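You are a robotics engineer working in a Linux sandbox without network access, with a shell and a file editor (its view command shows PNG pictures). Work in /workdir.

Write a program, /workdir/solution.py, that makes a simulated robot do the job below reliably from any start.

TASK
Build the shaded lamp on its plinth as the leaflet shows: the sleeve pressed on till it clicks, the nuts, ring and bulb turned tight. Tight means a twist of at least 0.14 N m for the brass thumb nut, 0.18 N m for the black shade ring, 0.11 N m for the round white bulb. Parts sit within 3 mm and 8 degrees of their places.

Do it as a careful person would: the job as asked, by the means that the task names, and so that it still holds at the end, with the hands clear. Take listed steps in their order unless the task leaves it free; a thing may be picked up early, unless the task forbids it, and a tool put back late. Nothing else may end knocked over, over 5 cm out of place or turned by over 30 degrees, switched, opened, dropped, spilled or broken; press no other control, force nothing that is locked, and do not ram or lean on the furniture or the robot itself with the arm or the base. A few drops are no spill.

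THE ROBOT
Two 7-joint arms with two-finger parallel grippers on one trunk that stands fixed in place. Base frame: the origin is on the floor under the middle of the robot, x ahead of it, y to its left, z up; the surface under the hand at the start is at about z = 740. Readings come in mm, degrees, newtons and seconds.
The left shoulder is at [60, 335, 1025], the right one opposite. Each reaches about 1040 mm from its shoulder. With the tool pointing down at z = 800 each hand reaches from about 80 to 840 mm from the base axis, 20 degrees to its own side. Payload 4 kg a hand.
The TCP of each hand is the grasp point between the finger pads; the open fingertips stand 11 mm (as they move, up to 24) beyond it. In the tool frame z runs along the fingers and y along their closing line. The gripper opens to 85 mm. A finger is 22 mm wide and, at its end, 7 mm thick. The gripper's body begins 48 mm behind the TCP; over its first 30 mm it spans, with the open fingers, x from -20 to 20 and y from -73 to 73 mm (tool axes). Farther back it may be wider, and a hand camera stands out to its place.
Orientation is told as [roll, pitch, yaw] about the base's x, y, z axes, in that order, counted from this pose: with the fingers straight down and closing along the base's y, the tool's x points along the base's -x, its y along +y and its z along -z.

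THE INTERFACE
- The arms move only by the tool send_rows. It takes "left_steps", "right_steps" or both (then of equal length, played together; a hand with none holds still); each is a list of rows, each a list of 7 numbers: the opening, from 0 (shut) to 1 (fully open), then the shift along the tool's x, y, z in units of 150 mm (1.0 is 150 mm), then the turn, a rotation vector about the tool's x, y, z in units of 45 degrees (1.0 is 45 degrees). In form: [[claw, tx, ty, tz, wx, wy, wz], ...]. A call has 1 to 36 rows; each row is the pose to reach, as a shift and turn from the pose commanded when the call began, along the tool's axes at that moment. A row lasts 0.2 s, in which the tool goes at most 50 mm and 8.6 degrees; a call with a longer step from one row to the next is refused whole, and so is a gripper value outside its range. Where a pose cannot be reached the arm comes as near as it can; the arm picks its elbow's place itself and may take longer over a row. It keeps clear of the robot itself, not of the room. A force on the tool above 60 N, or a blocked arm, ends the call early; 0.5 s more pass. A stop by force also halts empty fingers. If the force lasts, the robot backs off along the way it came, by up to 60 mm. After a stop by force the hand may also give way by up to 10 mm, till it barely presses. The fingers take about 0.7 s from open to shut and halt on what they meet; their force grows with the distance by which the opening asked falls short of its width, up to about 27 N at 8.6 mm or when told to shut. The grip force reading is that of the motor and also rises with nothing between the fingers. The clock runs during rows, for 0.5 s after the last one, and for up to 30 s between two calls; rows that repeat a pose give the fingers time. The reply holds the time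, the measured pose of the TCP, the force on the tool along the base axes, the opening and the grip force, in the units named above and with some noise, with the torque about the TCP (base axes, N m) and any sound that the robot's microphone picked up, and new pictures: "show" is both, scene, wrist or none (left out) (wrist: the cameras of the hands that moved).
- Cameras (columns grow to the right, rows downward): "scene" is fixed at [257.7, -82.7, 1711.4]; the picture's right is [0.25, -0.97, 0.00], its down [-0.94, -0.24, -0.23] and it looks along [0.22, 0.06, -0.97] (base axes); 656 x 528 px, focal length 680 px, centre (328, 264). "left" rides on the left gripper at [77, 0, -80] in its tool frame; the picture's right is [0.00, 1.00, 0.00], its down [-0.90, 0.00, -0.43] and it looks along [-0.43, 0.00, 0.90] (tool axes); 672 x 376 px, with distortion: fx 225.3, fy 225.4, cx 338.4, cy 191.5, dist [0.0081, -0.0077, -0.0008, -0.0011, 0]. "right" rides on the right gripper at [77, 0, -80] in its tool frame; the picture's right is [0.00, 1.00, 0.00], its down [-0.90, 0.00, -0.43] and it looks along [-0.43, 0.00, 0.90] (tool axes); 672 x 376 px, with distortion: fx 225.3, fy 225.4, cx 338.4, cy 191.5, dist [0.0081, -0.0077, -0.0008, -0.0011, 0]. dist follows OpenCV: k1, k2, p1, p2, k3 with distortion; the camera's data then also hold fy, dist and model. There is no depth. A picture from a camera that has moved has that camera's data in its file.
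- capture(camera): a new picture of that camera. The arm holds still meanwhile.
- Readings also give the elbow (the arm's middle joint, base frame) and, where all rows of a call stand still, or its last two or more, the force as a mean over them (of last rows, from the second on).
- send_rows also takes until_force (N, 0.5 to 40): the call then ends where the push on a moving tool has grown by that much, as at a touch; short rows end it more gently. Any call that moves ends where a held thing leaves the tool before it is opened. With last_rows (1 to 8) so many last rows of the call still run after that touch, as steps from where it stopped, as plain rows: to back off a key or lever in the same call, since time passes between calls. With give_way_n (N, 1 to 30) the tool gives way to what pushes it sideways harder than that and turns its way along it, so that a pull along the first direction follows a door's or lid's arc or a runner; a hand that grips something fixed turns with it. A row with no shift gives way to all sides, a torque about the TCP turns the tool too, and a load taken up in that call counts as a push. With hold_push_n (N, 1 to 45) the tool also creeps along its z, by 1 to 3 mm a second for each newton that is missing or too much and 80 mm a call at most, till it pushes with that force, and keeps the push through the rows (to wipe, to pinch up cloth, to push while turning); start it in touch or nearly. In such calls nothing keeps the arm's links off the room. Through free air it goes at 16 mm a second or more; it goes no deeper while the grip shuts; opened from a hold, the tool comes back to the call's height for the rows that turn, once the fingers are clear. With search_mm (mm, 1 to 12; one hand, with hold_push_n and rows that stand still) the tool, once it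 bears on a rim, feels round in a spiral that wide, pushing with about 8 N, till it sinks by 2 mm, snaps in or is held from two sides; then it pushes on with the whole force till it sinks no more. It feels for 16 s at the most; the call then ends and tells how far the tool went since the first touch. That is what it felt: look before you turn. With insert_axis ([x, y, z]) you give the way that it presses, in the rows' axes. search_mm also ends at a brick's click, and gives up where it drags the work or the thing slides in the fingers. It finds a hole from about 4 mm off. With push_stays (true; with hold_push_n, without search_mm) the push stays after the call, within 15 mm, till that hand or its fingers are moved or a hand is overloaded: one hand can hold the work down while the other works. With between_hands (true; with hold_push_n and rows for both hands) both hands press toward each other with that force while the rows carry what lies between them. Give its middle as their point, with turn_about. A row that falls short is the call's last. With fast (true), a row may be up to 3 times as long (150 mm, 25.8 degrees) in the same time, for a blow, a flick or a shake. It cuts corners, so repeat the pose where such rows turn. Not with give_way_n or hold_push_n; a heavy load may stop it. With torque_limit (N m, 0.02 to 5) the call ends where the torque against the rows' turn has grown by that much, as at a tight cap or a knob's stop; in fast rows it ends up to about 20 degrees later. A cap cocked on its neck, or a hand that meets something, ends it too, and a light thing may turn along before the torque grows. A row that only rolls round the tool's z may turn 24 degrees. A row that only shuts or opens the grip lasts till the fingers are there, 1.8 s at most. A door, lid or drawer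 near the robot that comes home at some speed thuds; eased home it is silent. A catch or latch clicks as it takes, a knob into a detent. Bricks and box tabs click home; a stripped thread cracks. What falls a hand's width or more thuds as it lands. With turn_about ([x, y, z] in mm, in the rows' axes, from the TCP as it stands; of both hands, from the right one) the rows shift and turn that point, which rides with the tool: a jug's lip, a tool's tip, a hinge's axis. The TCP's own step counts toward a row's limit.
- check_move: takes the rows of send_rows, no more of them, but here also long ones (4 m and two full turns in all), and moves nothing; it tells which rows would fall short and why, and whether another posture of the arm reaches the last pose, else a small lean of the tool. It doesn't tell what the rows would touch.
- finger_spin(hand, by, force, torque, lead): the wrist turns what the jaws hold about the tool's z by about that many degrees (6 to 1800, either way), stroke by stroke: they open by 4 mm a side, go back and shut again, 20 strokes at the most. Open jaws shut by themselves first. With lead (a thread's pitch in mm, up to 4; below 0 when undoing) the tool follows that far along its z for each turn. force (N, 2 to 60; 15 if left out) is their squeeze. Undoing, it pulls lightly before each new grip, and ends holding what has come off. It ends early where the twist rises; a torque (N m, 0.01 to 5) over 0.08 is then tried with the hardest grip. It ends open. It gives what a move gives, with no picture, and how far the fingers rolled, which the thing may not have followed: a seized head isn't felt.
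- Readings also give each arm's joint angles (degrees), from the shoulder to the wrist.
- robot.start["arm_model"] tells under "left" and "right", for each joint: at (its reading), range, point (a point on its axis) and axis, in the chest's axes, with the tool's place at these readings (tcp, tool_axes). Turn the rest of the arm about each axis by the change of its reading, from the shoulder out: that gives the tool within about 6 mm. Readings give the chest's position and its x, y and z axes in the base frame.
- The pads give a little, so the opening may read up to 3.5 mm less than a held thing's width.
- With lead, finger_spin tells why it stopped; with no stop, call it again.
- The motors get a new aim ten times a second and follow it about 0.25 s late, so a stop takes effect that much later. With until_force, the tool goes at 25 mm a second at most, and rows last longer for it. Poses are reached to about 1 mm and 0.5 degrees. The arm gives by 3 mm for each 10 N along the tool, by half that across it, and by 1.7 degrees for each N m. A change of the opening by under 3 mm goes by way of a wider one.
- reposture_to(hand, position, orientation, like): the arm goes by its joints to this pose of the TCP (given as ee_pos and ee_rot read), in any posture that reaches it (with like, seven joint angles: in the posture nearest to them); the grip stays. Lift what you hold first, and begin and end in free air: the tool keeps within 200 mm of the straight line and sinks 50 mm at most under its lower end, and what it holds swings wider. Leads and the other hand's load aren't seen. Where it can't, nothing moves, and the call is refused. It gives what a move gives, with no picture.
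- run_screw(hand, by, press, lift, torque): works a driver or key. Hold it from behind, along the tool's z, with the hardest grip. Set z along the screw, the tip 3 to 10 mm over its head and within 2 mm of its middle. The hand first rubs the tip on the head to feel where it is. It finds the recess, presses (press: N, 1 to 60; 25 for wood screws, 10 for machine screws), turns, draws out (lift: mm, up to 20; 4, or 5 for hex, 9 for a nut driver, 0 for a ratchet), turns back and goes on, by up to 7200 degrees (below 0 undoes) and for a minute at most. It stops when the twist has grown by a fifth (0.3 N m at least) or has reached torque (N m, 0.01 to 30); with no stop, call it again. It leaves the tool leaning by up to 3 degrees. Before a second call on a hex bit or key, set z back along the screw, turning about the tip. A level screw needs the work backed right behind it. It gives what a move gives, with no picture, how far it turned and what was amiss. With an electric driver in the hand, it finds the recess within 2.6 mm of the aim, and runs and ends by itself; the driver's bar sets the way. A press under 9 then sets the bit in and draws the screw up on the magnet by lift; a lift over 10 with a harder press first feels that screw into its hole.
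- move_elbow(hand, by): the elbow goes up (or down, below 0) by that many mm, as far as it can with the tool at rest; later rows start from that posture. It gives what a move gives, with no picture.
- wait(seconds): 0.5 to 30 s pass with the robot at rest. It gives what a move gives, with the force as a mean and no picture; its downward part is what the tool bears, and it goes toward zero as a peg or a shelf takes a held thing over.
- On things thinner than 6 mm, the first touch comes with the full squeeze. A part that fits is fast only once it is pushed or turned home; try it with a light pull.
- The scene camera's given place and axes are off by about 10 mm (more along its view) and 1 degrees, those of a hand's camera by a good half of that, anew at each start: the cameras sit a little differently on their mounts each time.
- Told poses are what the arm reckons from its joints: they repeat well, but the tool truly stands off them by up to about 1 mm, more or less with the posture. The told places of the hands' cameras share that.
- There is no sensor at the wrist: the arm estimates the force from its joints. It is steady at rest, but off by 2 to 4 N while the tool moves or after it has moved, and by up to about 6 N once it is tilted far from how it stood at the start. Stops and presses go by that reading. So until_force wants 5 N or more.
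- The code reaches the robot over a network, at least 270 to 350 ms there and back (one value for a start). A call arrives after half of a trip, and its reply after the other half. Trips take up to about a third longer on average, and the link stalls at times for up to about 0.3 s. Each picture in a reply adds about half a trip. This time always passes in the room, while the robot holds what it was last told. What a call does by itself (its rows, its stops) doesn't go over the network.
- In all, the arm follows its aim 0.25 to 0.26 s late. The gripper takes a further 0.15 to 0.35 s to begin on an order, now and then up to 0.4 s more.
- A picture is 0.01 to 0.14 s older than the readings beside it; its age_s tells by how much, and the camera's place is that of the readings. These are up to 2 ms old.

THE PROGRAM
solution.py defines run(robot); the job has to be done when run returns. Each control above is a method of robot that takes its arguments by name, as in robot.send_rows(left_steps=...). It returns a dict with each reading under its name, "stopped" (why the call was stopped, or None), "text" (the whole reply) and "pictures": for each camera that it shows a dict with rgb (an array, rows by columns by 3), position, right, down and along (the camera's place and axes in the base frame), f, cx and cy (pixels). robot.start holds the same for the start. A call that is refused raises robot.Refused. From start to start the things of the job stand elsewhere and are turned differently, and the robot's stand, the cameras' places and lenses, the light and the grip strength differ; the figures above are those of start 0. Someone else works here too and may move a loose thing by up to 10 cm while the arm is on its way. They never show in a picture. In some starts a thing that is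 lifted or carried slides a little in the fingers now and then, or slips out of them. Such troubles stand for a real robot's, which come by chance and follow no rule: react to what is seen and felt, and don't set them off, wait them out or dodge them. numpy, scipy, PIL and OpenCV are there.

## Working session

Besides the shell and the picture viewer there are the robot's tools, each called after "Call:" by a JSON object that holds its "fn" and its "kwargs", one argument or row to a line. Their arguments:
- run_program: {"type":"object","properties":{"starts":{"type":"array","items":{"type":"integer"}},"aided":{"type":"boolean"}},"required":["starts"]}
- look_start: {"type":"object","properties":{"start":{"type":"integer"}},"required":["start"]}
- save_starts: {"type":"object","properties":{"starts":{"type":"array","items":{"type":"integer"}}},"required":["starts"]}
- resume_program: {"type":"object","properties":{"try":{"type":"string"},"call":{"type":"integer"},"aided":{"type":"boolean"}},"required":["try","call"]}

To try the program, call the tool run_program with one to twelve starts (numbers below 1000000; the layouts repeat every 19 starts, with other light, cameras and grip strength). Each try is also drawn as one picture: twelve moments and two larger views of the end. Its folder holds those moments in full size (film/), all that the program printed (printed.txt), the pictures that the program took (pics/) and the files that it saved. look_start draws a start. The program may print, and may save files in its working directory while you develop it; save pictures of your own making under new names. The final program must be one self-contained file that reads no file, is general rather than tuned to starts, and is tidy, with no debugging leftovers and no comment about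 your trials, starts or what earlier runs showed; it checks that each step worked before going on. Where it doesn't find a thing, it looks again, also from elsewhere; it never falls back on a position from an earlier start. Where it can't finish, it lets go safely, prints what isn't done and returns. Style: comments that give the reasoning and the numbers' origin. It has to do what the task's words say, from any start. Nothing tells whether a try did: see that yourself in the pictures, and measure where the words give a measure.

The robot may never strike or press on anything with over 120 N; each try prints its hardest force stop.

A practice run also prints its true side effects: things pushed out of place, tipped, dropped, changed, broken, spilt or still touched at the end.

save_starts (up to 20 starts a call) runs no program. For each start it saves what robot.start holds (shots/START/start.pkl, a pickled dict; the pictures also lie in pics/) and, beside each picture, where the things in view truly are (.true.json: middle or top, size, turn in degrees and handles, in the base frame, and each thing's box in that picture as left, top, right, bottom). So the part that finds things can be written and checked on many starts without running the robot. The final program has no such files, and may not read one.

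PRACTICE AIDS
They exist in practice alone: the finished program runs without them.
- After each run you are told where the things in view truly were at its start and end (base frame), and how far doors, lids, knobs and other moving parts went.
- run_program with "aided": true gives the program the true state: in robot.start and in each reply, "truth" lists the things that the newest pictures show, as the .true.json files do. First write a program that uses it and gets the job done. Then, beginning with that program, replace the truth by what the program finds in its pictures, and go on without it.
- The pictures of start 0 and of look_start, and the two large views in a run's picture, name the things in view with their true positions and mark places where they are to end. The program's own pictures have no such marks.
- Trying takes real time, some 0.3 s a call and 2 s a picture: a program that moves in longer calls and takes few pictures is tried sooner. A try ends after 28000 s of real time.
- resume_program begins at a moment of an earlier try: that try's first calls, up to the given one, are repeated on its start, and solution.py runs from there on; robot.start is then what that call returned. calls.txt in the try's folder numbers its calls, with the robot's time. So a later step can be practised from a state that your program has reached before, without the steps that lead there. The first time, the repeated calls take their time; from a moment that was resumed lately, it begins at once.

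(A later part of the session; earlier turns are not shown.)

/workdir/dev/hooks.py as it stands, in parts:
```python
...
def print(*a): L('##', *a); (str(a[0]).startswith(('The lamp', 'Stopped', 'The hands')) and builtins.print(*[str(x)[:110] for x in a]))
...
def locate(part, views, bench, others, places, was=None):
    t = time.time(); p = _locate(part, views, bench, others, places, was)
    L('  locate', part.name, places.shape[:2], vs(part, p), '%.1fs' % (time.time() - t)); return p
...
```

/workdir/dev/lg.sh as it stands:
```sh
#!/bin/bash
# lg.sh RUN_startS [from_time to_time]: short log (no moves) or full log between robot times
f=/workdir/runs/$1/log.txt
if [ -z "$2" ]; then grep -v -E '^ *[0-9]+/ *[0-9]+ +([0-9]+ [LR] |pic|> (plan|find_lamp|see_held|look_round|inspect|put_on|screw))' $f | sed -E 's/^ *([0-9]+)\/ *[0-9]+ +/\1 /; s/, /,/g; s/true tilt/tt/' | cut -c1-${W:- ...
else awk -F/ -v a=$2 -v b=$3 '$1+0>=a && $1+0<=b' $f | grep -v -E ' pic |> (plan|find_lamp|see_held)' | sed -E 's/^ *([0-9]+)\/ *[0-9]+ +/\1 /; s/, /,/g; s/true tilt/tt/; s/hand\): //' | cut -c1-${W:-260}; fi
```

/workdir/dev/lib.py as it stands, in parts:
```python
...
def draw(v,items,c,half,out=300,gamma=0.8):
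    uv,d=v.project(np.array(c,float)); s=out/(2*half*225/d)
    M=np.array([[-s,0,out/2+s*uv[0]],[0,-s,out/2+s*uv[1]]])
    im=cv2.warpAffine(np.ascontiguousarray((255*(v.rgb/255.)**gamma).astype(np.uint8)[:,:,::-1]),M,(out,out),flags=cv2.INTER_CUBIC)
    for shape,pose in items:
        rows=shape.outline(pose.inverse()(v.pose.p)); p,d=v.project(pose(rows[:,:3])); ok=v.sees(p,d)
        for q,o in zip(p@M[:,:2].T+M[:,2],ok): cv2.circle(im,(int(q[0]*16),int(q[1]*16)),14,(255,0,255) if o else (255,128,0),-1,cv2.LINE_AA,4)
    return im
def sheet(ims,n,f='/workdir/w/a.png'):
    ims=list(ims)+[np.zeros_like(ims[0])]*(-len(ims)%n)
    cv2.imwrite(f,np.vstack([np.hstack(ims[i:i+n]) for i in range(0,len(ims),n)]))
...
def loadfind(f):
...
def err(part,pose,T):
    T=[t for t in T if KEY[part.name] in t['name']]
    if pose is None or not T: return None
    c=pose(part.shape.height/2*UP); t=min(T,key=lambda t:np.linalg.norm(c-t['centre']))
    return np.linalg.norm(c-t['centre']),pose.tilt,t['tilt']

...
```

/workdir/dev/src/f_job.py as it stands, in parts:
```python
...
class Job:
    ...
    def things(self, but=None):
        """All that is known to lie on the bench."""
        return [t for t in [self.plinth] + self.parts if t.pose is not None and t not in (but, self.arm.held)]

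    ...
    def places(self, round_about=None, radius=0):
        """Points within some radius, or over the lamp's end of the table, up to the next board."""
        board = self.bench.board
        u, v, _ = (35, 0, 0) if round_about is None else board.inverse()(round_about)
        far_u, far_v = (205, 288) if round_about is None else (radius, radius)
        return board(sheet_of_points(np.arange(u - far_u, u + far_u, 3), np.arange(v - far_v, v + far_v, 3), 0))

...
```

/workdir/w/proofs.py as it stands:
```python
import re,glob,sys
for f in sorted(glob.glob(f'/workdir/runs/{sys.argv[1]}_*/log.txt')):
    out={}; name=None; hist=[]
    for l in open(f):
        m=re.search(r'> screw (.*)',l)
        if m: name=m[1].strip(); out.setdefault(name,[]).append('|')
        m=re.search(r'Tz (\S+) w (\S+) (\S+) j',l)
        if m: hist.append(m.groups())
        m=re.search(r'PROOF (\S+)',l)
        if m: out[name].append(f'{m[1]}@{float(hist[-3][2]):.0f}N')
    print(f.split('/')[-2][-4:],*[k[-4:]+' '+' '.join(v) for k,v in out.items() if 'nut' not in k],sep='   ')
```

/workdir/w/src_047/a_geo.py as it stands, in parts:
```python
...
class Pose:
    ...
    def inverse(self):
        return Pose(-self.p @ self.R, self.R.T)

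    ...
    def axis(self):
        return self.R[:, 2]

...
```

Call:
{"fn": "run_program", "kwargs": {
  "starts": [206,210,211,212,213,217,221,227,218,226,224,222],
  "aided": true
}}

```text
start 206: the program ran to its end; ended at 1246 s after 588 calls; force stops 0; side effects: none; picture: runs/048_start206/film.png
truly, at the start (base frame, mm): porcelain lamp holder middle [507.0, 197.0, 759.0], turned 103.0 degrees; contact insert middle [389.0, 251.0, 761.0], turned 153.0 degrees; enamel lamp shade middle [525.0, -185.0, 763.0], turned -90.0 degrees; brass thumb nut middle [341.0, 117.0, 748.0], turned 42.0 degrees; brass thumb nut middle [615.0, 274.0, 746.0], turned 77.0 degrees; black holder sleeve middle [372.0, 1.0, 772.0], turned -144.0 degrees; black shade ring middle [379.0, -124.0, 758.0], turned 52.0 degrees; round white bulb middle [407.0, -205.0, 791.0], turned -90.0 degrees; orange pin keeper middle [485.0, -313.0, 758.0], turned -90.0 degrees; lamp plinth middle [525.0, 10.0, 769.0], turned -90.0 degrees; shaded lamp leaflet middle [722.0, 6.0, 873.0], turned -92.0 degrees; shaded lamp work board middle [475.0, 10.0, 757.0], turned -90.0 degrees; flat mains blade middle [495.0, -371.0, 766.0], turned -90.0 degrees; green circuit board middle [415.0, -375.0, 766.0], turned -90.0 degrees; flat mains blade middle [495.0, -409.0, 766.0], turned -90.0 degrees; night light back shell middle [491.0, -505.0, 783.0], turned -90.0 degrees
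truly, at the end (base frame, mm): porcelain lamp holder middle [525.0, 11.0, 781.0], turned 89.0 degrees; contact insert middle [526.0, 11.0, 789.0], turned 167.0 degrees; enamel lamp shade middle [526.0, 11.0, 816.0], turned -76.0 degrees; brass thumb nut middle [526.0, 56.0, 786.0], turned -111.0 degrees; brass thumb nut middle [524.0, -36.0, 786.0], turned -37.0 degrees; black holder sleeve middle [525.0, 11.0, 808.0], turned -116.0 degrees; black shade ring middle [525.0, 11.0, 813.0], turned 28.0 degrees; round white bulb middle [525.0, 11.0, 838.0], turned 88.0 degrees; green circuit board middle [415.0, -375.0, 766.0], turned -90.0 degrees; night light back shell middle [491.0, -505.0, 783.0], turned -90.0 degrees; flat mains blade middle [495.0, -409.0, 766.0], turned -90.0 degrees; black panda ear middle [374.0, -555.0, 763.0], turned -90.0 degrees; flat mains blade middle [495.0, -371.0, 766.0], turned -90.0 degrees; night light work board middle [450.0, -505.0, 759.0], turned -90.0 degrees; panda eye middle [428.0, -585.0, 761.0], turned -90.0 degrees; black panda ear middle [374.0, -615.0, 763.0], turned -90.0 degrees
The lamp is built.

start 210: the program ran to its end; ended at 1159 s after 623 calls; force stops 0; side effects: none; picture: runs/048_start210/film.png
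truly, at the start (base frame, mm): porcelain lamp holder middle [450.0, 145.0, 759.0], turned -90.0 degrees; contact insert middle [450.0, -142.0, 761.0], turned 151.0 degrees; enamel lamp shade middle [425.0, -235.0, 763.0], turned -90.0 degrees; brass thumb nut middle [256.0, 24.0, 758.0], turned 5.0 degrees; brass thumb nut middle [224.0, 88.0, 746.0], turned -16.0 degrees; black holder sleeve middle [329.0, 15.0, 772.0], turned 80.0 degrees; black shade ring middle [304.0, -120.0, 758.0], turned 71.0 degrees; round white bulb middle [255.0, -271.0, 791.0], turned 162.0 degrees; orange pin keeper middle [385.0, -363.0, 758.0], turned -90.0 degrees; flat mains blade middle [395.0, -421.0, 766.0], turned -90.0 degrees; flat mains blade middle [395.0, -459.0, 766.0], turned -90.0 degrees; green circuit board middle [315.0, -425.0, 766.0], turned -90.0 degrees; lamp plinth middle [425.0, -40.0, 769.0], turned -90.0 degrees; shaded lamp work board middle [375.0, -40.0, 757.0], turned -90.0 degrees; night light leaflet middle [604.0, -555.0, 873.0], turned -90.0 degrees; shaded lamp leaflet middle [653.0, -53.0, 873.0], turned -91.0 degrees
truly, at the end (base frame, mm): porcelain lamp holder middle [425.0, -40.0, 781.0], turned -92.0 degrees; enamel lamp shade middle [425.0, -39.0, 816.0], turned -90.0 degrees; black holder sleeve middle [425.0, -40.0, 808.0], turned 20.0 degrees; black shade ring middle [425.0, -40.0, 813.0], turned -10.0 degrees; round white bulb middle [425.0, -40.0, 838.0], turned -47.0 degrees; flat mains blade middle [395.0, -421.0, 766.0], turned -90.0 degrees; flat mains blade middle [395.0, -459.0, 766.0], turned -90.0 degrees; green circuit board middle [315.0, -425.0, 766.0], turned -90.0 degrees; night light back shell middle [391.0, -555.0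, 783.0], turned -90.0 degrees; orange pin keeper middle [385.0, -363.0, 758.0], turned -90.0 degrees; night light work board middle [350.0, -555.0, 759.0], turned -90.0 degrees; night light leaflet middle [604.0, -555.0, 873.0], turned -90.0 degrees; black panda ear middle [274.0, -605.0, 763.0], turned -90.0 degrees; panda eye middle [328.0, -635.0, 761.0], turned -90.0 degrees; black panda ear middle [274.0, -665.0, 763.0], turned -90.0 degrees
The lamp is built.

start 211: the program ran to its end; ended at 1111 s after 562 calls; force stops 0; side effects: none; picture: runs/048_start211/film.png
truly, at the start (base frame, mm): porcelain lamp holder middle [250.0, -93.0, 758.0], turned -111.0 degrees; contact insert middle [334.0, 138.0, 761.0], turned -99.0 degrees; enamel lamp shade middle [425.0, -285.0, 763.0], turned -90.0 degrees; brass thumb nut middle [332.0, -43.0, 758.0], turned 118.0 degrees; brass thumb nut middle [439.0, 87.0, 758.0], turned -35.0 degrees; black holder sleeve middle [300.0, 55.0, 772.0], turned -100.0 degrees; black shade ring middle [285.0, -208.0, 758.0], turned 57.0 degrees; round white bulb middle [307.0, -305.0, 791.0], turned -90.0 degrees; lamp plinth middle [425.0, -90.0, 769.0], turned -90.0 degrees; shaded lamp leaflet middle [658.0, -61.0, 873.0], turned -90.0 degrees; orange pin keeper middle [385.0, -413.0, 758.0], turned -90.0 degrees; flat mains blade middle [395.0, -471.0, 766.0], turned -90.0 degrees; shaded lamp work board middle [375.0, -90.0, 757.0], turned -90.0 degrees; flat mains blade middle [395.0, -509.0, 766.0], turned -90.0 degrees; green circuit board middle [315.0, -475.0, 766.0], turned -90.0 degrees; night light back shell middle [391.0, -605.0, 783.0], turned -90.0 degrees
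truly, at the end (base frame, mm): porcelain lamp holder middle [425.0, -89.0, 781.0], turned -91.0 degrees; enamel lamp shade middle [426.0, -89.0, 816.0], turned -61.0 degrees; black holder sleeve middle [425.0, -89.0, 808.0], turned -86.0 degrees; black shade ring middle [425.0, -89.0, 813.0], turned 63.0 degrees; round white bulb middle [425.0, -89.0, 838.0], turned 104.0 degrees; flat mains blade middle [395.0, -471.0, 766.0], turned -90.0 degrees; flat mains blade middle [395.0, -509.0, 766.0], turned -90.0 degrees; orange pin keeper middle [385.0, -413.0, 758.0], turned -90.0 degrees; green circuit board middle [315.0, -475.0, 766.0], turned -90.0 degrees; night light back shell middle [391.0, -605.0, 783.0], turned -90.0 degrees; night light work board middle [350.0, -605.0, 759.0], turned -90.0 degrees; night light leaflet middle [604.0, -605.0, 873.0], turned -90.0 degrees; black panda ear middle [274.0, -655.0, 763.0], turned -90.0 degrees
The lamp is built.

start 212: the program ran to its end; ended at 938 s after 451 calls; force stops 0; side effects: none; picture: runs/048_start212/film.png
truly, at the start (base frame, mm): porcelain lamp holder middle [581.0, 285.0, 759.0], turned 101.0 degrees; contact insert middle [401.0, 164.0, 761.0], turned 92.0 degrees; enamel lamp shade middle [525.0, -135.0, 763.0], turned -90.0 degrees; brass thumb nut middle [527.0, 159.0, 758.0], turned 38.0 degrees; brass thumb nut middle [410.0, 283.0, 758.0], turned -142.0 degrees; black holder sleeve middle [332.0, 197.0, 766.0], turned 155.0 degrees; black shade ring middle [378.0, 19.0, 758.0], turned -21.0 degrees; round white bulb middle [382.0, 103.0, 791.0], turned -1.0 degrees; lamp plinth middle [525.0, 60.0, 769.0], turned -90.0 degrees; shaded lamp work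 board middle [475.0, 60.0, 757.0], turned -90.0 degrees; orange pin keeper middle [485.0, -263.0, 758.0], turned -90.0 degrees; flat mains blade middle [495.0, -321.0, 766.0], turned -90.0 degrees; green circuit board middle [415.0, -325.0, 766.0], turned -90.0 degrees; flat mains blade middle [495.0, -359.0, 766.0], turned -90.0 degrees; shaded lamp leaflet middle [748.0, 29.0, 873.0], turned -91.0 degrees
truly, at the end (base frame, mm): porcelain lamp holder middle [526.0, 61.0, 781.0], turned 89.0 degrees; contact insert middle [435.0, -31.0, 761.0], turned 87.0 degrees; enamel lamp shade middle [525.0, -135.0, 763.0], turned -90.0 degrees; brass thumb nut middle [487.0, 141.0, 762.0], turned 89.0 degrees; brass thumb nut middle [525.0, 14.0, 786.0], turned -125.0 degrees; black holder sleeve middle [419.0, 131.0, 772.0], turned 118.0 degrees; black shade ring middle [438.0, 215.0, 758.0], turned -21.0 degrees; round white bulb middle [526.0, 199.0, 791.0], turned 29.0 degrees; black panda ear middle [374.0, -505.0, 763.0], turned -90.0 degrees; night light back shell middle [491.0, -455.0, 783.0], turned -90.0 degrees; panda eye middle [428.0, -535.0, 761.0], turned -90.0 degrees; flat mains blade middle [495.0, -359.0, 766.0], turned -90.0 degrees; night light work board middle [450.0, -455.0, 759.0], turned -90.0 degrees; green circuit board middle [415.0, -325.0, 766.0], turned -90.0 degrees; black panda ear middle [374.0, -565.0, 763.0], turned -90.0 degrees; flat mains blade middle [495.0, -321.0, 766.0], turned -90.0 degrees
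Stopped: 8 tries at the thumb nut failed. Not done: thumb nut, insert, sleeve, shade, shade ring, bulb

start 213: the program ran to its end; ended at 1140 s after 581 calls; force stops 0; side effects: none; picture: runs/048_start213/film.png
truly, at the start (base frame, mm): porcelain lamp holder middle [438.0, 322.0, 759.0], turned -180.0 degrees; contact insert middle [329.0, 37.0, 761.0], turned -88.0 degrees; enamel lamp shade middle [411.0, -116.0, 763.0], turned -170.0 degrees; brass thumb nut middle [297.0, 231.0, 758.0], turned -101.0 degrees; brass thumb nut middle [216.0, 197.0, 750.0], turned 140.0 degrees; black holder sleeve middle [310.0, 299.0, 772.0], turned 20.0 degrees; black shade ring middle [263.0, 46.0, 758.0], turned -84.0 degrees; round white bulb middle [237.0, -47.0, 779.0], turned -15.0 degrees; lamp plinth middle [425.0, 60.0, 769.0], turned -90.0 degrees; shaded lamp work board middle [375.0, 60.0, 757.0], turned -90.0 degrees; shaded lamp leaflet middle [641.0, 59.0, 873.0], turned -85.0 degrees; orange pin keeper middle [385.0, -263.0, 758.0], turned -90.0 degrees; flat mains blade middle [395.0, -321.0, 766.0], turned -90.0 degrees; green circuit board middle [315.0, -325.0, 766.0], turned -90.0 degrees; flat mains blade middle [395.0, -359.0, 766.0], turned -90.0 degrees
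truly, at the end (base frame, mm): porcelain lamp holder middle [425.0, 60.0, 781.0], turned 89.0 degrees; contact insert middle [425.0, 60.0, 789.0], turned -74.0 degrees; enamel lamp shade middle [425.0, 61.0, 816.0], turned -148.0 degrees; brass thumb nut middle [424.0, 14.0, 786.0], turned -142.0 degrees; brass thumb nut middle [426.0, 106.0, 786.0], turned 117.0 degrees; black holder sleeve middle [425.0, 60.0, 808.0], turned 4.0 degrees; black shade ring middle [425.0, 60.0, 813.0], turned -48.0 degrees; round white bulb middle [425.0, 60.0, 838.0], turned 133.0 degrees; night light back shell middle [391.0, -455.0, 783.0], turned -90.0 degrees; flat mains blade middle [395.0, -359.0, 766.0], turned -90.0 degrees; flat mains blade middle [395.0, -321.0, 766.0], turned -90.0 degrees; night light work board middle [350.0, -455.0, 759.0], turned -90.0 degrees; panda eye middle [328.0, -535.0, 761.0], turned -90.0 degrees; black panda ear middle [274.0, -505.0, 763.0], turned -90.0 degrees; night light leaflet middle [604.0, -455.0, 873.0], turned -90.0 degrees; green circuit board middle [315.0, -325.0, 766.0], turned -90.0 degrees
The lamp is built.

start 217: the program ran to its end; ended at 1040 s after 515 calls; force stops 0; side effects: none; picture: runs/048_start217/film.png
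truly, at the start (base frame, mm): porcelain lamp holder middle [554.0, 115.0, 759.0], turned 72.0 degrees; contact insert middle [340.0, 229.0, 754.0], turned -95.0 degrees; enamel lamp shade middle [543.0, -196.0, 763.0], turned 92.0 degrees; brass thumb nut middle [333.0, 173.0, 746.0], turned 60.0 degrees; brass thumb nut middle [388.0, 116.0, 758.0], turned 32.0 degrees; black holder sleeve middle [378.0, 39.0, 772.0], turned -68.0 degrees; black shade ring middle [342.0, -288.0, 754.0], turned 178.0 degrees; round white bulb middle [418.0, -53.0, 791.0], turned 85.0 degrees; orange pin keeper middle [485.0, -363.0, 758.0], turned -90.0 degrees; flat mains blade middle [495.0, -421.0, 766.0], turned -90.0 degrees; lamp plinth middle [525.0, -40.0, 769.0], turned -90.0 degrees; shaded lamp work board middle [475.0, -40.0, 757.0], turned -90.0 degrees; green circuit board middle [415.0, -425.0, 766.0], turned -90.0 degrees; shaded lamp leaflet middle [728.0, -18.0, 873.0], turned -89.0 degrees; flat mains blade middle [495.0, -459.0, 766.0], turned -90.0 degrees; night light back shell middle [491.0, -555.0, 783.0], turned -90.0 degrees
truly, at the end (base frame, mm): enamel lamp shade middle [525.0, -40.0, 816.0], turned 136.0 degrees; black holder sleeve middle [525.0, -39.0, 808.0], turned -99.0 degrees; black shade ring middle [525.0, -39.0, 813.0], turned -154.0 degrees; round white bulb middle [525.0, -39.0, 838.0], turned -80.0 degrees; green circuit board middle [415.0, -425.0, 766.0], turned -90.0 degrees; flat mains blade middle [495.0, -459.0, 766.0], turned -90.0 degrees; flat mains blade middle [495.0, -421.0, 766.0], turned -90.0 degrees; night light back shell middle [491.0, -555.0, 783.0], turned -90.0 degrees; orange pin keeper middle [485.0, -363.0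, 758.0], turned -90.0 degrees; black panda ear middle [374.0, -605.0, 763.0], turned -90.0 degrees; night light work board middle [450.0, -555.0, 759.0], turned -90.0 degrees; panda eye middle [428.0, -635.0, 761.0], turned -90.0 degrees; black panda ear middle [374.0, -665.0, 763.0], turned -90.0 degrees; night light leaflet middle [704.0, -555.0, 873.0], turned -90.0 degrees
The lamp is built.

start 221: the program ran to its end; ended at 1184 s after 610 calls; force stops 0; side effects: none; picture: runs/048_start221/film.png
truly, at the start (base frame, mm): porcelain lamp holder middle [432.0, 262.0, 759.0], turned -95.0 degrees; contact insert middle [279.0, 79.0, 761.0], turned -58.0 degrees; enamel lamp shade middle [425.0, -108.0, 763.0], turned -15.0 degrees; brass thumb nut middle [292.0, 307.0, 758.0], turned -117.0 degrees; brass thumb nut middle [230.0, -13.0, 746.0], turned -172.0 degrees; black holder sleeve middle [233.0, 260.0, 766.0], turned -90.0 degrees; black shade ring middle [310.0, -55.0, 758.0], turned -90.0 degrees; round white bulb middle [235.0, -155.0, 779.0], turned 89.0 degrees; orange pin keeper middle [385.0, -263.0, 758.0], turned -90.0 degrees; flat mains blade middle [395.0, -321.0, 766.0], turned -90.0 degrees; lamp plinth middle [425.0, 60.0, 769.0], turned -90.0 degrees; flat mains blade middle [395.0, -359.0, 766.0], turned -90.0 degrees; shaded lamp leaflet middle [646.0, 39.0, 873.0], turned -95.0 degrees; shaded lamp work board middle [375.0, 60.0, 757.0], turned -90.0 degrees; green circuit board middle [315.0, -325.0, 766.0], turned -90.0 degrees; night light back shell middle [391.0, -455.0, 783.0], turned -90.0 degrees
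truly, at the end (base frame, mm): porcelain lamp holder middle [426.0, 61.0, 781.0], turned -91.0 degrees; contact insert middle [426.0, 61.0, 789.0], turned -59.0 degrees; enamel lamp shade middle [425.0, 62.0, 816.0], turned 14.0 degrees; brass thumb nut middle [424.0, 14.0, 786.0], turned -161.0 degrees; brass thumb nut middle [426.0, 106.0, 786.0], turned 8.0 degrees; black holder sleeve middle [426.0, 61.0, 808.0], turned -134.0 degrees; black shade ring middle [426.0, 61.0, 813.0], turned -112.0 degrees; round white bulb middle [426.0, 61.0, 838.0], turned -122.0 degrees; night light back shell middle [391.0, -455.0, 783.0], turned -90.0 degrees; flat mains blade middle [395.0, -359.0, 766.0], turned -90.0 degrees; flat mains blade middle [395.0, -321.0, 766.0], turned -90.0 degrees; night light work board middle [350.0, -455.0, 759.0], turned -90.0 degrees; panda eye middle [328.0, -535.0, 761.0], turned -90.0 degrees; black panda ear middle [274.0, -505.0, 763.0], turned -90.0 degrees; night light leaflet middle [604.0, -455.0, 873.0], turned -90.0 degrees; green circuit board middle [315.0, -325.0, 766.0], turned -90.0 degrees
The lamp is built.

start 227: the program ran to its end; ended at 1003 s after 513 calls; force stops 0; side effects: none; picture: runs/048_start227/film.png
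truly, at the start (base frame, mm): porcelain lamp holder middle [500.0, 95.0, 759.0], turned -90.0 degrees; contact insert middle [281.0, -147.0, 749.0], turned -61.0 degrees; enamel lamp shade middle [500.0, -281.0, 763.0], turned 83.0 degrees; brass thumb nut middle [307.0, 159.0, 758.0], turned -178.0 degrees; brass thumb nut middle [397.0, 23.0, 758.0], turned 162.0 degrees; black holder sleeve middle [313.0, -218.0, 772.0], turned 28.0 degrees; black shade ring middle [372.0, -98.0, 758.0], turned 135.0 degrees; round white bulb middle [314.0, -301.0, 791.0], turned 125.0 degrees; orange pin keeper middle [435.0, -413.0, 758.0], turned -90.0 degrees; flat mains blade middle [445.0, -471.0, 766.0], turned -90.0 degrees; flat mains blade middle [445.0, -509.0, 766.0], turned -90.0 degrees; green circuit board middle [365.0, -475.0, 766.0], turned -90.0 degrees; lamp plinth middle [475.0, -90.0, 769.0], turned -90.0 degrees; shaded lamp work board middle [425.0, -90.0, 757.0], turned -90.0 degrees; night light back shell middle [441.0, -605.0, 783.0], turned -90.0 degrees; shaded lamp leaflet middle [705.0, -64.0, 873.0], turned -88.0 degrees
truly, at the end (base frame, mm): porcelain lamp holder middle [475.0, -89.0, 781.0], turned -91.0 degrees; contact insert middle [475.0, -89.0, 789.0], turned -1.0 degrees; enamel lamp shade middle [475.0, -89.0, 816.0], turned 112.0 degrees; brass thumb nut middle [474.0, -136.0, 786.0], turned 127.0 degrees; brass thumb nut middle [476.0, -44.0, 786.0], turned -137.0 degrees; black holder sleeve middle [475.0, -89.0, 808.0], turned 42.0 degrees; black shade ring middle [475.0, -89.0, 813.0], turned 112.0 degrees; round white bulb middle [475.0, -89.0, 838.0], turned -57.0 degrees; flat mains blade middle [445.0, -471.0, 766.0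], turned -90.0 degrees; green circuit board middle [365.0, -475.0, 766.0], turned -90.0 degrees; flat mains blade middle [445.0, -509.0, 766.0], turned -90.0 degrees; orange pin keeper middle [435.0, -413.0, 758.0], turned -90.0 degrees; night light back shell middle [441.0, -605.0, 783.0], turned -90.0 degrees; night light work board middle [400.0, -605.0, 759.0], turned -90.0 degrees; black panda ear middle [324.0, -655.0, 763.0], turned -90.0 degrees; panda eye middle [378.0, -685.0, 761.0], turned -90.0 degrees
The lamp is built.

start 218: the program ran to its end; ended at 1024 s after 544 calls; force stops 0; side effects: none; picture: runs/048_start218/film.png
truly, at the start (base frame, mm): porcelain lamp holder middle [616.0, 168.0, 759.0], turned -122.0 degrees; contact insert middle [407.0, 56.0, 761.0], turned 141.0 degrees; enamel lamp shade middle [575.0, -185.0, 763.0], turned -90.0 degrees; brass thumb nut middle [491.0, 275.0, 758.0], turned 146.0 degrees; brass thumb nut middle [477.0, 212.0, 758.0], turned -50.0 degrees; black holder sleeve middle [385.0, 268.0, 766.0], turned 151.0 degrees; black shade ring middle [459.0, -128.0, 758.0], turned -134.0 degrees; round white bulb middle [457.0, -205.0, 791.0], turned -90.0 degrees; orange pin keeper middle [535.0, -313.0, 758.0], turned -90.0 degrees; lamp plinth middle [575.0, 10.0, 769.0], turned -90.0 degrees; flat mains blade middle [545.0, -371.0, 766.0], turned -90.0 degrees; shaded lamp work board middle [525.0, 10.0, 757.0], turned -90.0 degrees; green circuit board middle [465.0, -375.0, 766.0], turned -90.0 degrees; flat mains blade middle [545.0, -409.0, 766.0], turned -90.0 degrees; shaded lamp leaflet middle [803.0, 45.0, 873.0], turned -89.0 degrees; night light back shell middle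 [541.0, -505.0, 783.0], turned -90.0 degrees
truly, at the end (base frame, mm): porcelain lamp holder middle [576.0, 10.0, 781.0], turned -91.0 degrees; contact insert middle [576.0, 11.0, 789.0], turned -172.0 degrees; enamel lamp shade middle [576.0, 11.0, 816.0], turned -64.0 degrees; brass thumb nut middle [576.0, 56.0, 786.0], turned 98.0 degrees; brass thumb nut middle [574.0, -36.0, 786.0], turned -96.0 degrees; black holder sleeve middle [576.0, 10.0, 808.0], turned 107.0 degrees; black shade ring middle [576.0, 10.0, 813.0], turned -152.0 degrees; round white bulb middle [576.0, 10.0, 838.0], turned 89.0 degrees; green circuit board middle [465.0, -375.0, 766.0], turned -90.0 degrees; black panda ear middle [424.0, -555.0, 763.0], turned -90.0 degrees; night light back shell middle [541.0, -505.0, 783.0], turned -90.0 degrees; flat mains blade middle [545.0, -409.0, 766.0], turned -90.0 degrees; flat mains blade middle [545.0, -371.0, 766.0], turned -90.0 degrees; night light work board middle [500.0, -505.0, 759.0], turned -90.0 degrees; panda eye middle [478.0, -585.0, 761.0], turned -90.0 degrees; black panda ear middle [424.0, -615.0, 763.0], turned -90.0 degrees
The lamp is built.

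start 226: the program ran to its end; ended at 1600 s after 864 calls; force stops 0; side effects: none; picture: runs/048_start226/film.png
truly, at the start (base frame, mm): porcelain lamp holder middle [474.0, 138.0, 759.0], turned 86.0 degrees; contact insert middle [409.0, 218.0, 761.0], turned 149.0 degrees; enamel lamp shade middle [436.0, -217.0, 763.0], turned -81.0 degrees; brass thumb nut middle [241.0, 22.0, 750.0], turned 83.0 degrees; brass thumb nut middle [241.0, 200.0, 748.0], turned 37.0 degrees; black holder sleeve middle [231.0, 120.0, 765.0], turned 86.0 degrees; black shade ring middle [243.0, -140.0, 755.0], turned 68.0 degrees; round white bulb middle [235.0, -254.0, 779.0], turned -125.0 degrees; shaded lamp leaflet middle [644.0, -20.0, 873.0], turned -93.0 degrees; orange pin keeper middle [385.0, -363.0, 758.0], turned -90.0 degrees; lamp plinth middle [425.0, -40.0, 769.0], turned -90.0 degrees; flat mains blade middle [395.0, -421.0, 766.0], turned -90.0 degrees; shaded lamp work board middle [375.0, -40.0, 757.0], turned -90.0 degrees; flat mains blade middle [395.0, -459.0, 766.0], turned -90.0 degrees; green circuit board middle [315.0, -425.0, 766.0], turned -90.0 degrees; night light leaflet middle [604.0, -555.0, 873.0], turned -90.0 degrees
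truly, at the end (base frame, mm): porcelain lamp holder middle [425.0, -40.0, 781.0], turned 88.0 degrees; enamel lamp shade middle [426.0, -39.0, 816.0], turned -32.0 degrees; black holder sleeve middle [425.0, -40.0, 808.0], turned 122.0 degrees; black shade ring middle [425.0, -40.0, 813.0], turned 112.0 degrees; round white bulb middle [425.0, -40.0, 838.0], turned 83.0 degrees; flat mains blade middle [395.0, -421.0, 766.0], turned -90.0 degrees; flat mains blade middle [395.0, -459.0, 766.0], turned -90.0 degrees; night light back shell middle [391.0, -555.0, 783.0], turned -90.0 degrees; green circuit board middle [315.0, -425.0, 766.0], turned -90.0 degrees; orange pin keeper middle [385.0, -363.0, 758.0], turned -90.0 degrees; night light work board middle [350.0, -555.0, 759.0], turned -90.0 degrees; night light leaflet middle [604.0, -555.0, 873.0], turned -90.0 degrees; black panda ear middle [274.0, -605.0, 763.0], turned -90.0 degrees; panda eye middle [328.0, -635.0, 761.0], turned -90.0 degrees; black panda ear middle [274.0, -665.0, 763.0], turned -90.0 degrees
The lamp is built.

start 224: the program ran to its end; ended at 983 s after 526 calls; force stops 0; side effects: none; picture: runs/048_start224/film.png
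truly, at the start (base frame, mm): porcelain lamp holder middle [403.0, 134.0, 759.0], turned -42.0 degrees; contact insert middle [341.0, 225.0, 761.0], turned 71.0 degrees; enamel lamp shade middle [425.0, -235.0, 763.0], turned -90.0 degrees; brass thumb nut middle [276.0, 72.0, 758.0], turned 83.0 degrees; brass thumb nut middle [237.0, 19.0, 746.0], turned 130.0 degrees; black holder sleeve middle [285.0, -56.0, 772.0], turned 84.0 degrees; black shade ring middle [262.0, -163.0, 758.0], turned -64.0 degrees; round white bulb middle [275.0, -295.0, 791.0], turned -177.0 degrees; flat mains blade middle [395.0, -421.0, 766.0], turned -90.0 degrees; orange pin keeper middle [385.0, -363.0, 758.0], turned -90.0 degrees; flat mains blade middle [395.0, -459.0, 766.0], turned -90.0 degrees; green circuit board middle [315.0, -425.0, 766.0], turned -90.0 degrees; lamp plinth middle [425.0, -40.0, 769.0], turned -90.0 degrees; night light back shell middle [391.0, -555.0, 783.0], turned -90.0 degrees; night light leaflet middle [604.0, -555.0, 873.0], turned -90.0 degrees; shaded lamp work board middle [375.0, -40.0, 757.0], turned -90.0 degrees
truly, at the end (base frame, mm): porcelain lamp holder middle [425.0, -39.0, 781.0], turned 89.0 degrees; enamel lamp shade middle [424.0, -38.0, 816.0], turned -47.0 degrees; brass thumb nut middle [424.0, -85.0, 786.0], turned -2.0 degrees; black holder sleeve middle [425.0, -39.0, 808.0], turned 53.0 degrees; black shade ring middle [425.0, -39.0, 813.0], turned -41.0 degrees; round white bulb middle [425.0, -39.0, 838.0], turned 16.0 degrees; flat mains blade middle [395.0, -421.0, 766.0], turned -90.0 degrees; flat mains blade middle [395.0, -459.0, 766.0], turned -90.0 degrees; green circuit board middle [315.0, -425.0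, 766.0], turned -90.0 degrees; night light back shell middle [391.0, -555.0, 783.0], turned -90.0 degrees; orange pin keeper middle [385.0, -363.0, 758.0], turned -90.0 degrees; night light work board middle [350.0, -555.0, 759.0], turned -90.0 degrees; night light leaflet middle [604.0, -555.0, 873.0], turned -90.0 degrees; black panda ear middle [274.0, -605.0, 763.0], turned -90.0 degrees; panda eye middle [328.0, -635.0, 761.0], turned -90.0 degrees; black panda ear middle [274.0, -665.0, 763.0], turned -90.0 degrees
The lamp is built.

start 222: the program ran to its end; ended at 1168 s after 597 calls; force stops 0; side effects: none; picture: runs/048_start222/film.png
truly, at the start (base frame, mm): porcelain lamp holder middle [586.0, 281.0, 759.0], turned 92.0 degrees; contact insert middle [382.0, 125.0, 761.0], turned -13.0 degrees; enamel lamp shade middle [544.0, -146.0, 763.0], turned 14.0 degrees; brass thumb nut middle [463.0, -37.0, 758.0], turned -7.0 degrees; brass thumb nut middle [341.0, 243.0, 750.0], turned -140.0 degrees; black holder sleeve middle [413.0, 199.0, 772.0], turned 176.0 degrees; black shade ring middle [349.0, -97.0, 758.0], turned 60.0 degrees; round white bulb middle [384.0, 25.0, 791.0], turned -130.0 degrees; lamp plinth middle [525.0, 60.0, 769.0], turned -90.0 degrees; orange pin keeper middle [485.0, -263.0, 758.0], turned -90.0 degrees; shaded lamp work board middle [475.0, 60.0, 757.0], turned -90.0 degrees; flat mains blade middle [495.0, -321.0, 766.0], turned -90.0 degrees; green circuit board middle [415.0, -325.0, 766.0], turned -90.0 degrees; shaded lamp leaflet middle [743.0, 47.0, 873.0], turned -87.0 degrees; flat mains blade middle [495.0, -359.0, 766.0], turned -90.0 degrees
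truly, at the end (base frame, mm): enamel lamp shade middle [525.0, 62.0, 816.0], turned 56.0 degrees; black holder sleeve middle [525.0, 61.0, 808.0], turned 159.0 degrees; black shade ring middle [525.0, 61.0, 813.0], turned 122.0 degrees; round white bulb middle [525.0, 61.0, 838.0], turned 80.0 degrees; black panda ear middle [374.0, -505.0, 763.0], turned -90.0 degrees; night light back shell middle [491.0, -455.0, 783.0], turned -90.0 degrees; panda eye middle [428.0, -535.0, 761.0], turned -90.0 degrees; flat mains blade middle [495.0, -359.0, 766.0], turned -90.0 degrees; night light work board middle [450.0, -455.0, 759.0], turned -90.0 degrees; green circuit board middle [415.0, -325.0, 766.0], turned -90.0 degrees; black panda ear middle [374.0, -565.0, 763.0], turned -90.0 degrees; flat mains blade middle [495.0, -321.0, 766.0], turned -90.0 degrees; orange pin keeper middle [485.0, -263.0, 758.0], turned -90.0 degrees; night light leaflet middle [704.0, -455.0, 873.0], turned -90.0 degrees
The lamp is built.
```

```bash
cd /workdir; cp -r dev/src w/src_048; for s in 206 210 211 212 213 217 221 227 218 226 224 222; do echo "== $s"; grep '##' runs/048_start$s/log.txt | grep -v ' is on\.' | cut -c1-170; done; python w/proofs.py 048; W=220 dev/lg.sh 048_start212 | sed -n '/mount thumb nut/,$p' | sed -n 12,75p
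```

```text
== 206
 447/ 995 ## The thumb nut is not on yet: the thumb nut is not on its seat.
1241/2287 ## The lamp is built.
== 210
 108/ 339 ## The holder is not on yet: the fingers closed to 0.0 mm on the holder.
 424/ 966 ## The thumb nut is not on yet: stopped in row 10 (right hand): the held thing left the tool; the commanded pose is now the measured one.
1037/2023 ## The bulb is not on yet: the sleeve's catch let go.
1154/2164 ## The lamp is built.
== 211
1106/2083 ## The lamp is built.
== 212
 226/ 528 ## The thumb nut is not on yet: the fingers closed to 0.0 mm on the thumb nut.
 471/1006 ## The thumb nut is not on yet: stopped in row 8 (left hand): the held thing left the tool; the commanded pose is now the measured one.
 524/1080 ## The thumb nut is not on yet: the fingers closed to 0.0 mm on the thumb nut.
 617/1203 ## The thumb nut is not on yet: the fingers closed to 16.6 mm on the thumb nut.
 655/1267 ## The thumb nut is not on yet: neither hand can get at the thumb nut.
 714/1353 ## The thumb nut is not on yet: neither hand can get at the thumb nut.
 797/1472 ## The thumb nut is not on yet: neither hand can get at the thumb nut.
 863/1563 ## The thumb nut is not on yet: neither hand can get at the thumb nut.
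 922/1647 ## The thumb nut is not on yet: neither hand can get at the thumb nut.
 922/1647 ## Stopped: 8 tries at the thumb nut failed. Not done: thumb nut, insert, sleeve, shade, shade ring, bulb
== 213
1134/2134 ## The lamp is built.
== 217
1034/1955 ## The lamp is built.
== 221
1179/2227 ## The lamp is built.
== 227
 998/2028 ## The lamp is built.
== 218
 953/1940 ## The bulb is not on yet: the sleeve's catch let go.
1016/2025 ## The lamp is built.
== 226
 475/1036 ## The thumb nut is not on yet: the right arm fell short.
 504/1083 ## The thumb nut is not on yet: the right arm fell short.
 531/1128 ## The thumb nut is not on yet: the right arm fell short.
 563/1180 ## The thumb nut is not on yet: the right arm fell short.
 717/1483 ## The thumb nut is not on yet: neither hand can get at the thumb nut.
1222/2411 ## The shade is not on yet: the fingers closed to 0.0 mm on the shade.
1595/2955 ## The lamp is built.
== 224
 978/1955 ## The lamp is built.
== 222
1162/2250 ## The lamp is built.
t206   ring | 0.23@11N   bulb | 0.14@9N 0.34@15N
t210   ring | 0.25@12N   bulb | | 0.24@9N
t211   ring | 0.03@10N 0.13@10N 0.22@14N 0.17@8N 0.31@12N   bulb | 0.09@6N 0.22@9N
t212
t213   ring | 0.17@9N 0.19@12N 0.11@14N 0.21@8N 0.16@14N 0.1@11N 0.31@12N   bulb | 0.13@7N 0.27@10N
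t217   ring | 0.17@6N 0.24@12N   bulb | 0.15@7N 0.18@10N
t218   ring | 0.25@9N   bulb | 0.12@5N 0.2@10N
t221   ring | 0.08@9N 0.28@10N   bulb | 0.1@10N 0.2@11N
t222   ring | 0.14@11N 0.01@8N 0.17@9N 0.23@15N   bulb | 0.09@8N 0.17@8N
t224   ring | 0.07@11N 0.18@7N 0.32@14N   bulb | 0.08@6N 0.2@14N
t226   ring | 0.08@10N 0.28@8N 0.3@14N   bulb | 0.15@9N 0.33@12N
t227   ring | 0.15@9N 0.05@10N 0.26@10N   bulb | 0.18@9N
233 < plan left final True lean 0 grasp [0.0,0.0,29.0] open 40 picktilt 0 posture [-94.6,34.1,-22.3,359.5] -> [524.8,15.3,780.3] tilt 0 posture [-64.5,57.8,-47.6,572.2]
238 off [-1.9,0.0,0.4]
242 locate thumb nut (87,87) [423.9,194.2,758.0] tilt 0 | err [-0.1,0.2,0.0] tt 0 1.3s
242 < plan left final True lean 0 grasp [0.0,0.0,29.0] open 40 picktilt 0 posture [-87.5,37.1,-26.1,395.9] -> [524.8,15.3,780.3] tilt 0 posture [-64.5,57.8,-47.6,572.2]
249 locate thumb nut (87,87) [423.7,194.4,758.0] tilt 0 | err [-0.3,0.4,0.0] tt 0 1.2s
249 < plan left final True lean 0 grasp [0.0,0.0,29.0] open 40 picktilt 0 posture [-87.5,37.1,-26.0,395.6] -> [524.8,15.3,780.3] tilt 0 posture [-64.5,57.8,-47.6,572.2]
266 < see_held moved [-0.0,-0.2,-0.3] 0.0deg shares [0.78,0.23,0.28,0.78] [525.2,15.5,812.0] tilt 0 | err [0.2,0.5,1.0] tt 0
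266 < find_lamp plinth moved [0.0,-0.3,-0.0] 0.15deg share 0.53 n 580 [524.9,60.0,769.8] tilt 0 | err [-0.1,-0.0,0.8] tt 0
272 off [0.6,-0.3,1.5]
283 off [0.1,-0.7,-1.4]
283 < find_lamp plinth moved [0.3,0.9,0.0] 0.40deg share 0.64 n 813 [525.1,60.9,769.8] tilt 0 | err [0.1,0.9,0.8] tt 0
283 < inspect left 4.4 shares [0.76,0.76,0.76] [525.3,15.9,790.7] tilt 0 | err [-0.7,1.9,-0.3] tt 0
289 > find_axis thumb nut
304 < find_axis [525.12  14.67] was [525.3,15.9,784.7] z 785.7 share 0.59 [525.1,14.7,791.7] tilt 0 | err [-0.9,0.7,0.7] tt 0
444 < screw tight True left -0.3
451 < find_lamp plinth moved [-0.0,-0.1,0.0] 0.91deg share 0.55 n 844 [525.1,60.8,769.8] tilt 0 | err [0.1,0.8,0.8] tt 0
451 < inspect left -0.2 shares [0.61,0.61,0.26] [524.6,15.8,786.0] tilt 0 | err [-0.4,1.8,0.0] tt 0
451 ## The thumb nut is on.
451 === mount thumb nut at call 230
451 > pick_up thumb nut
451 < plan left final True lean 0 grasp [4.0,0.0,29.0] open 40 picktilt 0 posture [-41.3,47.3,-37.3,502.8] -> [525.7,105.8,780.3] tilt 0 posture [-54.9,52.7,-42.8,527.0]
460 locate thumb nut (87,87) [526.7,159.9,758.0] tilt 0 | err [-0.3,0.9,0.0] tt 0 1.1s
460 < plan left final True lean 0 grasp [4.0,0.0,29.0] open 40 picktilt 0 posture [-41.3,47.2,-37.1,501.6] -> [525.7,105.8,780.3] tilt 0 posture [-54.9,52.7,-42.8,527.0]
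471 ! put_on stopped in row 8 (left hand): the held thing left the tool; the commanded pose is now the measured one
471 ## The thumb nut is not on yet: stopped in row 8 (left hand): the held thing left the tool; the commanded pose is now the measured one.
471 > recover
473 > straighten
480 === mount thumb nut at call 246
480 > pick_up thumb nut
480 < plan left final True lean 0 grasp [0.0,0.0,29.0] open 40 picktilt 0 posture [-93.5,49.4,-39.7,469.0] -> [525.7,105.8,780.3] tilt 0 posture [-69.6,52.8,-42.9,527.7]
484 off [-1.3,-0.5,-0.8]
487 locate thumb nut (87,87) [494.7,143.1,761.4] tilt 32 | err [-0.3,0.1,1.4] tt 31 0.8s
495 < plan right final False lean 10 grasp [-11.9,0.0,29.3] open 30 picktilt 30 posture [-27.8,71.2,-28.1,628.2] -> [434.7,-25.4,752.0] tilt 0 posture [-29.1,61.1,-52.2,554.2]
507 locate thumb nut (87,87) [493.7,144.6,763.2] tilt 32 | err [-1.3,1.6,3.2] tt 31 0.6s
507 < plan right final False lean 0 grasp [-8.0,0.0,31.0] open 30 picktilt 32 posture [-23.6,55.9,-14.1,558.0] -> [434.7,-25.4,752.0] tilt 0 posture [-9.3,46.9,-37.0,498.2]
521 off [1.6,-0.0,1.7]
524 ! pick_up the fingers closed to 0.0 mm on the thumb nut
524 ## The thumb nut is not on yet: the fingers closed to 0.0 mm on the thumb nut.
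524 > recover
525 > straighten
535 === mount thumb nut at call 272
535 > pick_up thumb nut
535 < plan right final False lean 10 grasp [-11.9,0.0,29.3] open 40 picktilt 28 posture [-38.5,67.0,-27.8,616.1] -> [434.7,-25.4,752.0] tilt 0 posture [-29.1,61.1,-52.2,554.2]
549 off [0.7,-0.5,-2.4]
552 off [0.6,-1.9,-2.4]
554 off [0.1,-2.1,-1.0]
554 locate thumb nut (87,87) [486.2,147.7,763.9] tilt 93 | err [0.2,0.7,1.9] tt 90 0.5s
554 locate shade ring (87,87) NONE 0.7s
564 < plan left final False lean 90 grasp [-23.0,0.0,8.0] open 30 picktilt 30 posture [-11.5,21.7,-21.0,415.4] -> [434.7,-31.4,762.5] tilt 90 posture [-20.8,49.9,-40.0,523.5]
574 locate thumb nut (87,87) [485.4,147.9,763.6] tilt 85 | err [-0.6,0.9,1.6] tt 90 0.6s
582 < plan right final False lean 60 grasp [-23.9,0.0,12.6] open 30 picktilt 38 posture [-71.8,94.5,-32.5,703.6] -> [433.4,-24.6,759.8] tilt 15 posture [21.6,73.8,-13.4,464.4]
593 locate thumb nut (87,87) [486.1,147.2,763.3] tilt 89 | err [0.1,0.2,1.3] tt 90 0.6s
603 < plan left final False lean 90 grasp [-23.0,0.0,8.0] open 30 picktilt 30 posture [-6.5,27.8,-27.2,435.5] -> [434.7,-31.4,762.5] tilt 90 posture [-20.8,49.9,-40.0,523.5]
612 off [0.8,1.2,3.5]
615 off [1.9,1.9,8.4]
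617 ! pick_up the fingers closed to 16.6 mm on the thumb nut
617 ## The thumb nut is not on yet: the fingers closed to 16.6 mm on the thumb nut.
617 > recover
618 > straighten
627 === mount thumb nut at call 308
627 > pick_up thumb nut
627 < plan left final False lean 90 grasp [-23.0,0.0,8.0] open 30 picktilt 30 posture [-6.5,27.8,-27.2,435.5] -> [434.7,-31.4,762.5] tilt 90 posture [-20.8,49.9,-40.0,523.5]
640 locate thumb nut (87,87) [485.6,142.1,764.0] tilt 80 | err [-1.4,1.1,2.0] tt 90 0.8s
640 < plan None
```

```bash
cd /workdir && ls runs/048_start212/find_* | tr '\n' ' '; cat > w/n1.py <<'E'
exec(open('/workdir/dev/lib.py').read())
ims=[]
for f in sys.argv[2:]:
    j,part,V,T=loadfind(f'runs/{sys.argv[1]}/find_{f}.pkl'); was=part.pose; part.pose=None
    p=locate(part,V,j.bench,j.things(),j.places(was(part.shape.middle),130),was); print(f,p and (j.bench.board.inverse()(p(part.shape.middle)).round(1),(p.axis@j.bench.board.R).round(2)),err(part,p,T))
    ims+=[draw(v,[(part.shape,p)],p(part.shape.middle),45,330) for v in V[:3]]
sheet(ims,3)
E
W=240 dev/lg.sh 048_start212 500 530; W=240 dev/lg.sh 048_start212 600 620
```

```text
runs/048_start212/find_115.pkl runs/048_start212/find_132.pkl runs/048_start212/find_139.pkl runs/048_start212/find_238.pkl runs/048_start212/find_254.pkl runs/048_start212/find_263.pkl runs/048_start212/find_280.pkl runs/048_start212/find_289.pkl runs/048_start212/find_298.pkl runs/048_start212/find_316.pkl runs/048_start212/find_323.pkl runs/048_start212/find_333.pkl runs/048_start212/find_349.pkl runs/048_start212/find_375.pkl runs/048_start212/find_395.pkl runs/048_start212/find_406.pkl runs/048_start212/find_422.pkl runs/048_start212/find_448.pkl 503 258 R 22  [400.4,147.9,830.1] [30.4,-0.7,-114.7] F [1.2,-0.7,0.6] Tz -0.14 w 30.1 0.0 j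 [61,-22]  
505 260 R 4  [523.4,188.5,829.5] [30.2,-0.8,-114.6] F [1.1,-1.5,0.9] Tz -0.01 w 30.1 0.1 j [70,-6]  
507 262 R 2  [461.2,167.3,830.4] [30.4,-0.5,-114.6] F [1.0,-2.2,0.2] Tz -0.1 w 30.1 0.1 j [64,-15]  
507 locate thumb nut (87,87) [493.7,144.6,763.2] tilt 32 | err [-1.3,1.6,3.2] tt 31 0.6s
507 < plan right final False lean 0 grasp [-8.0,0.0,31.0] open 30 picktilt 32 posture [-23.6,55.9,-14.1,558.0] -> [434.7,-25.4,752.0] tilt 0 posture [-9.3,46.9,-37.0,498.2]
516 265 R 3  [452.2,155.0,831.6] [32.0,-0.1,-92.0] F [2.2,-0.8,-0.5] Tz -0.22 w 30.1 0.0 j [42,-9]  
520 266 R 14 f9 [481.7,153.3,784.2] [32.0,-0.1,-92.2] F [1.4,-1.5,0.7] Tz 0.04 w 30.1 0.0 j [38,-10]  
521 267 R 1  [482.5,153.1,786.2] [32.1,-0.1,-92.3] F [1.2,-3.0,3.5] Tz 0.0 w 0.0 21.0 j [38,-10]  
521 off [1.6,-0.0,1.7]
523 268 R 1  [481.8,154.2,784.6] [31.7,0.1,-92.3] F [2.3,-1.9,-0.6] Tz -0.06 w 30.1 0.0 j [38,-9]  
524 269 R 3  [452.6,154.4,831.1] [31.7,0.1,-92.3] F [1.8,-1.9,0.1] Tz -0.15 w 30.1 0.1 j [42,-8]  
524 ! pick_up the fingers closed to 0.0 mm on the thumb nut
524 ## The thumb nut is not on yet: the fingers closed to 0.0 mm on the thumb nut.
524 > recover
525 270 R 1  [452.9,154.6,830.8] [31.7,0.1,-92.3] F [1.5,-2.4,0.7] Tz -0.1 w 30.1 0.1 j [42,-8]  
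525 > straighten
527 271 R 7  [451.6,155.0,999.6] [31.6,0.1,-92.3] F [2.0,-1.5,-0.2] Tz -0.13 w 30.1 0.0 j [63,8]  
603 299 R 20  [381.2,-439.6,1059.5] [0.1,-0.1,-70.1] F [0.7,-0.2,0.6] Tz -0.07 w 30.1 0.0 j [76,131]  
603 < plan left final False lean 90 grasp [-23.0,0.0,8.0] open 30 picktilt 30 posture [-6.5,27.8,-27.2,435.5] -> [434.7,-31.4,762.5] tilt 90 posture [-20.8,49.9,-40.0,523.5]
607 301 L 15  [486.1,186.4,830.6] [29.9,-1.7,178.8] F [1.5,1.6,0.4] Tz -0.11 w 30.1 0.1 j [43,28]  
611 302 L 14 f9 [484.9,158.8,783.1] [29.9,-1.5,178.6] F [1.6,0.7,1.0] Tz -0.1 w 30.1 0.1 j [34,31]  
612 303 L 1  [485.6,159.9,786.8] [29.9,-1.3,179.2] F [-0.3,1.8,5.8] Tz -0.1 w 16.6 27.0 j [34,31]  
612 off [0.8,1.2,3.5]
615 304 L 1  [486.7,160.6,791.7] [30.2,-1.3,179.3] F [0.3,0.2,-1.1] Tz -0.05 w 30.1 0.1 j [35,31]  
615 off [1.9,1.9,8.4]
617 305 L 3  [486.7,186.1,831.2] [29.8,-1.4,178.9] F [-0.5,0.1,-2.2] Tz 0.05 w 30.1 0.1 j [42,28]  
617 ! pick_up the fingers closed to 16.6 mm on the thumb nut
617 ## The thumb nut is not on yet: the fingers closed to 16.6 mm on the thumb nut.
617 > recover
618 306 L 1  [486.7,185.9,830.8] [29.8,-1.4,178.9] F [0.0,0.1,-1.4] Tz -0.03 w 30.1 0.1 j [42,28]  
618 > straighten
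620 307 L 7  [486.0,186.2,1000.0] [29.7,-1.4,178.9] F [1.1,1.0,-0.9] Tz 0.03 w 30.1 0.0 j [67,13]  
```

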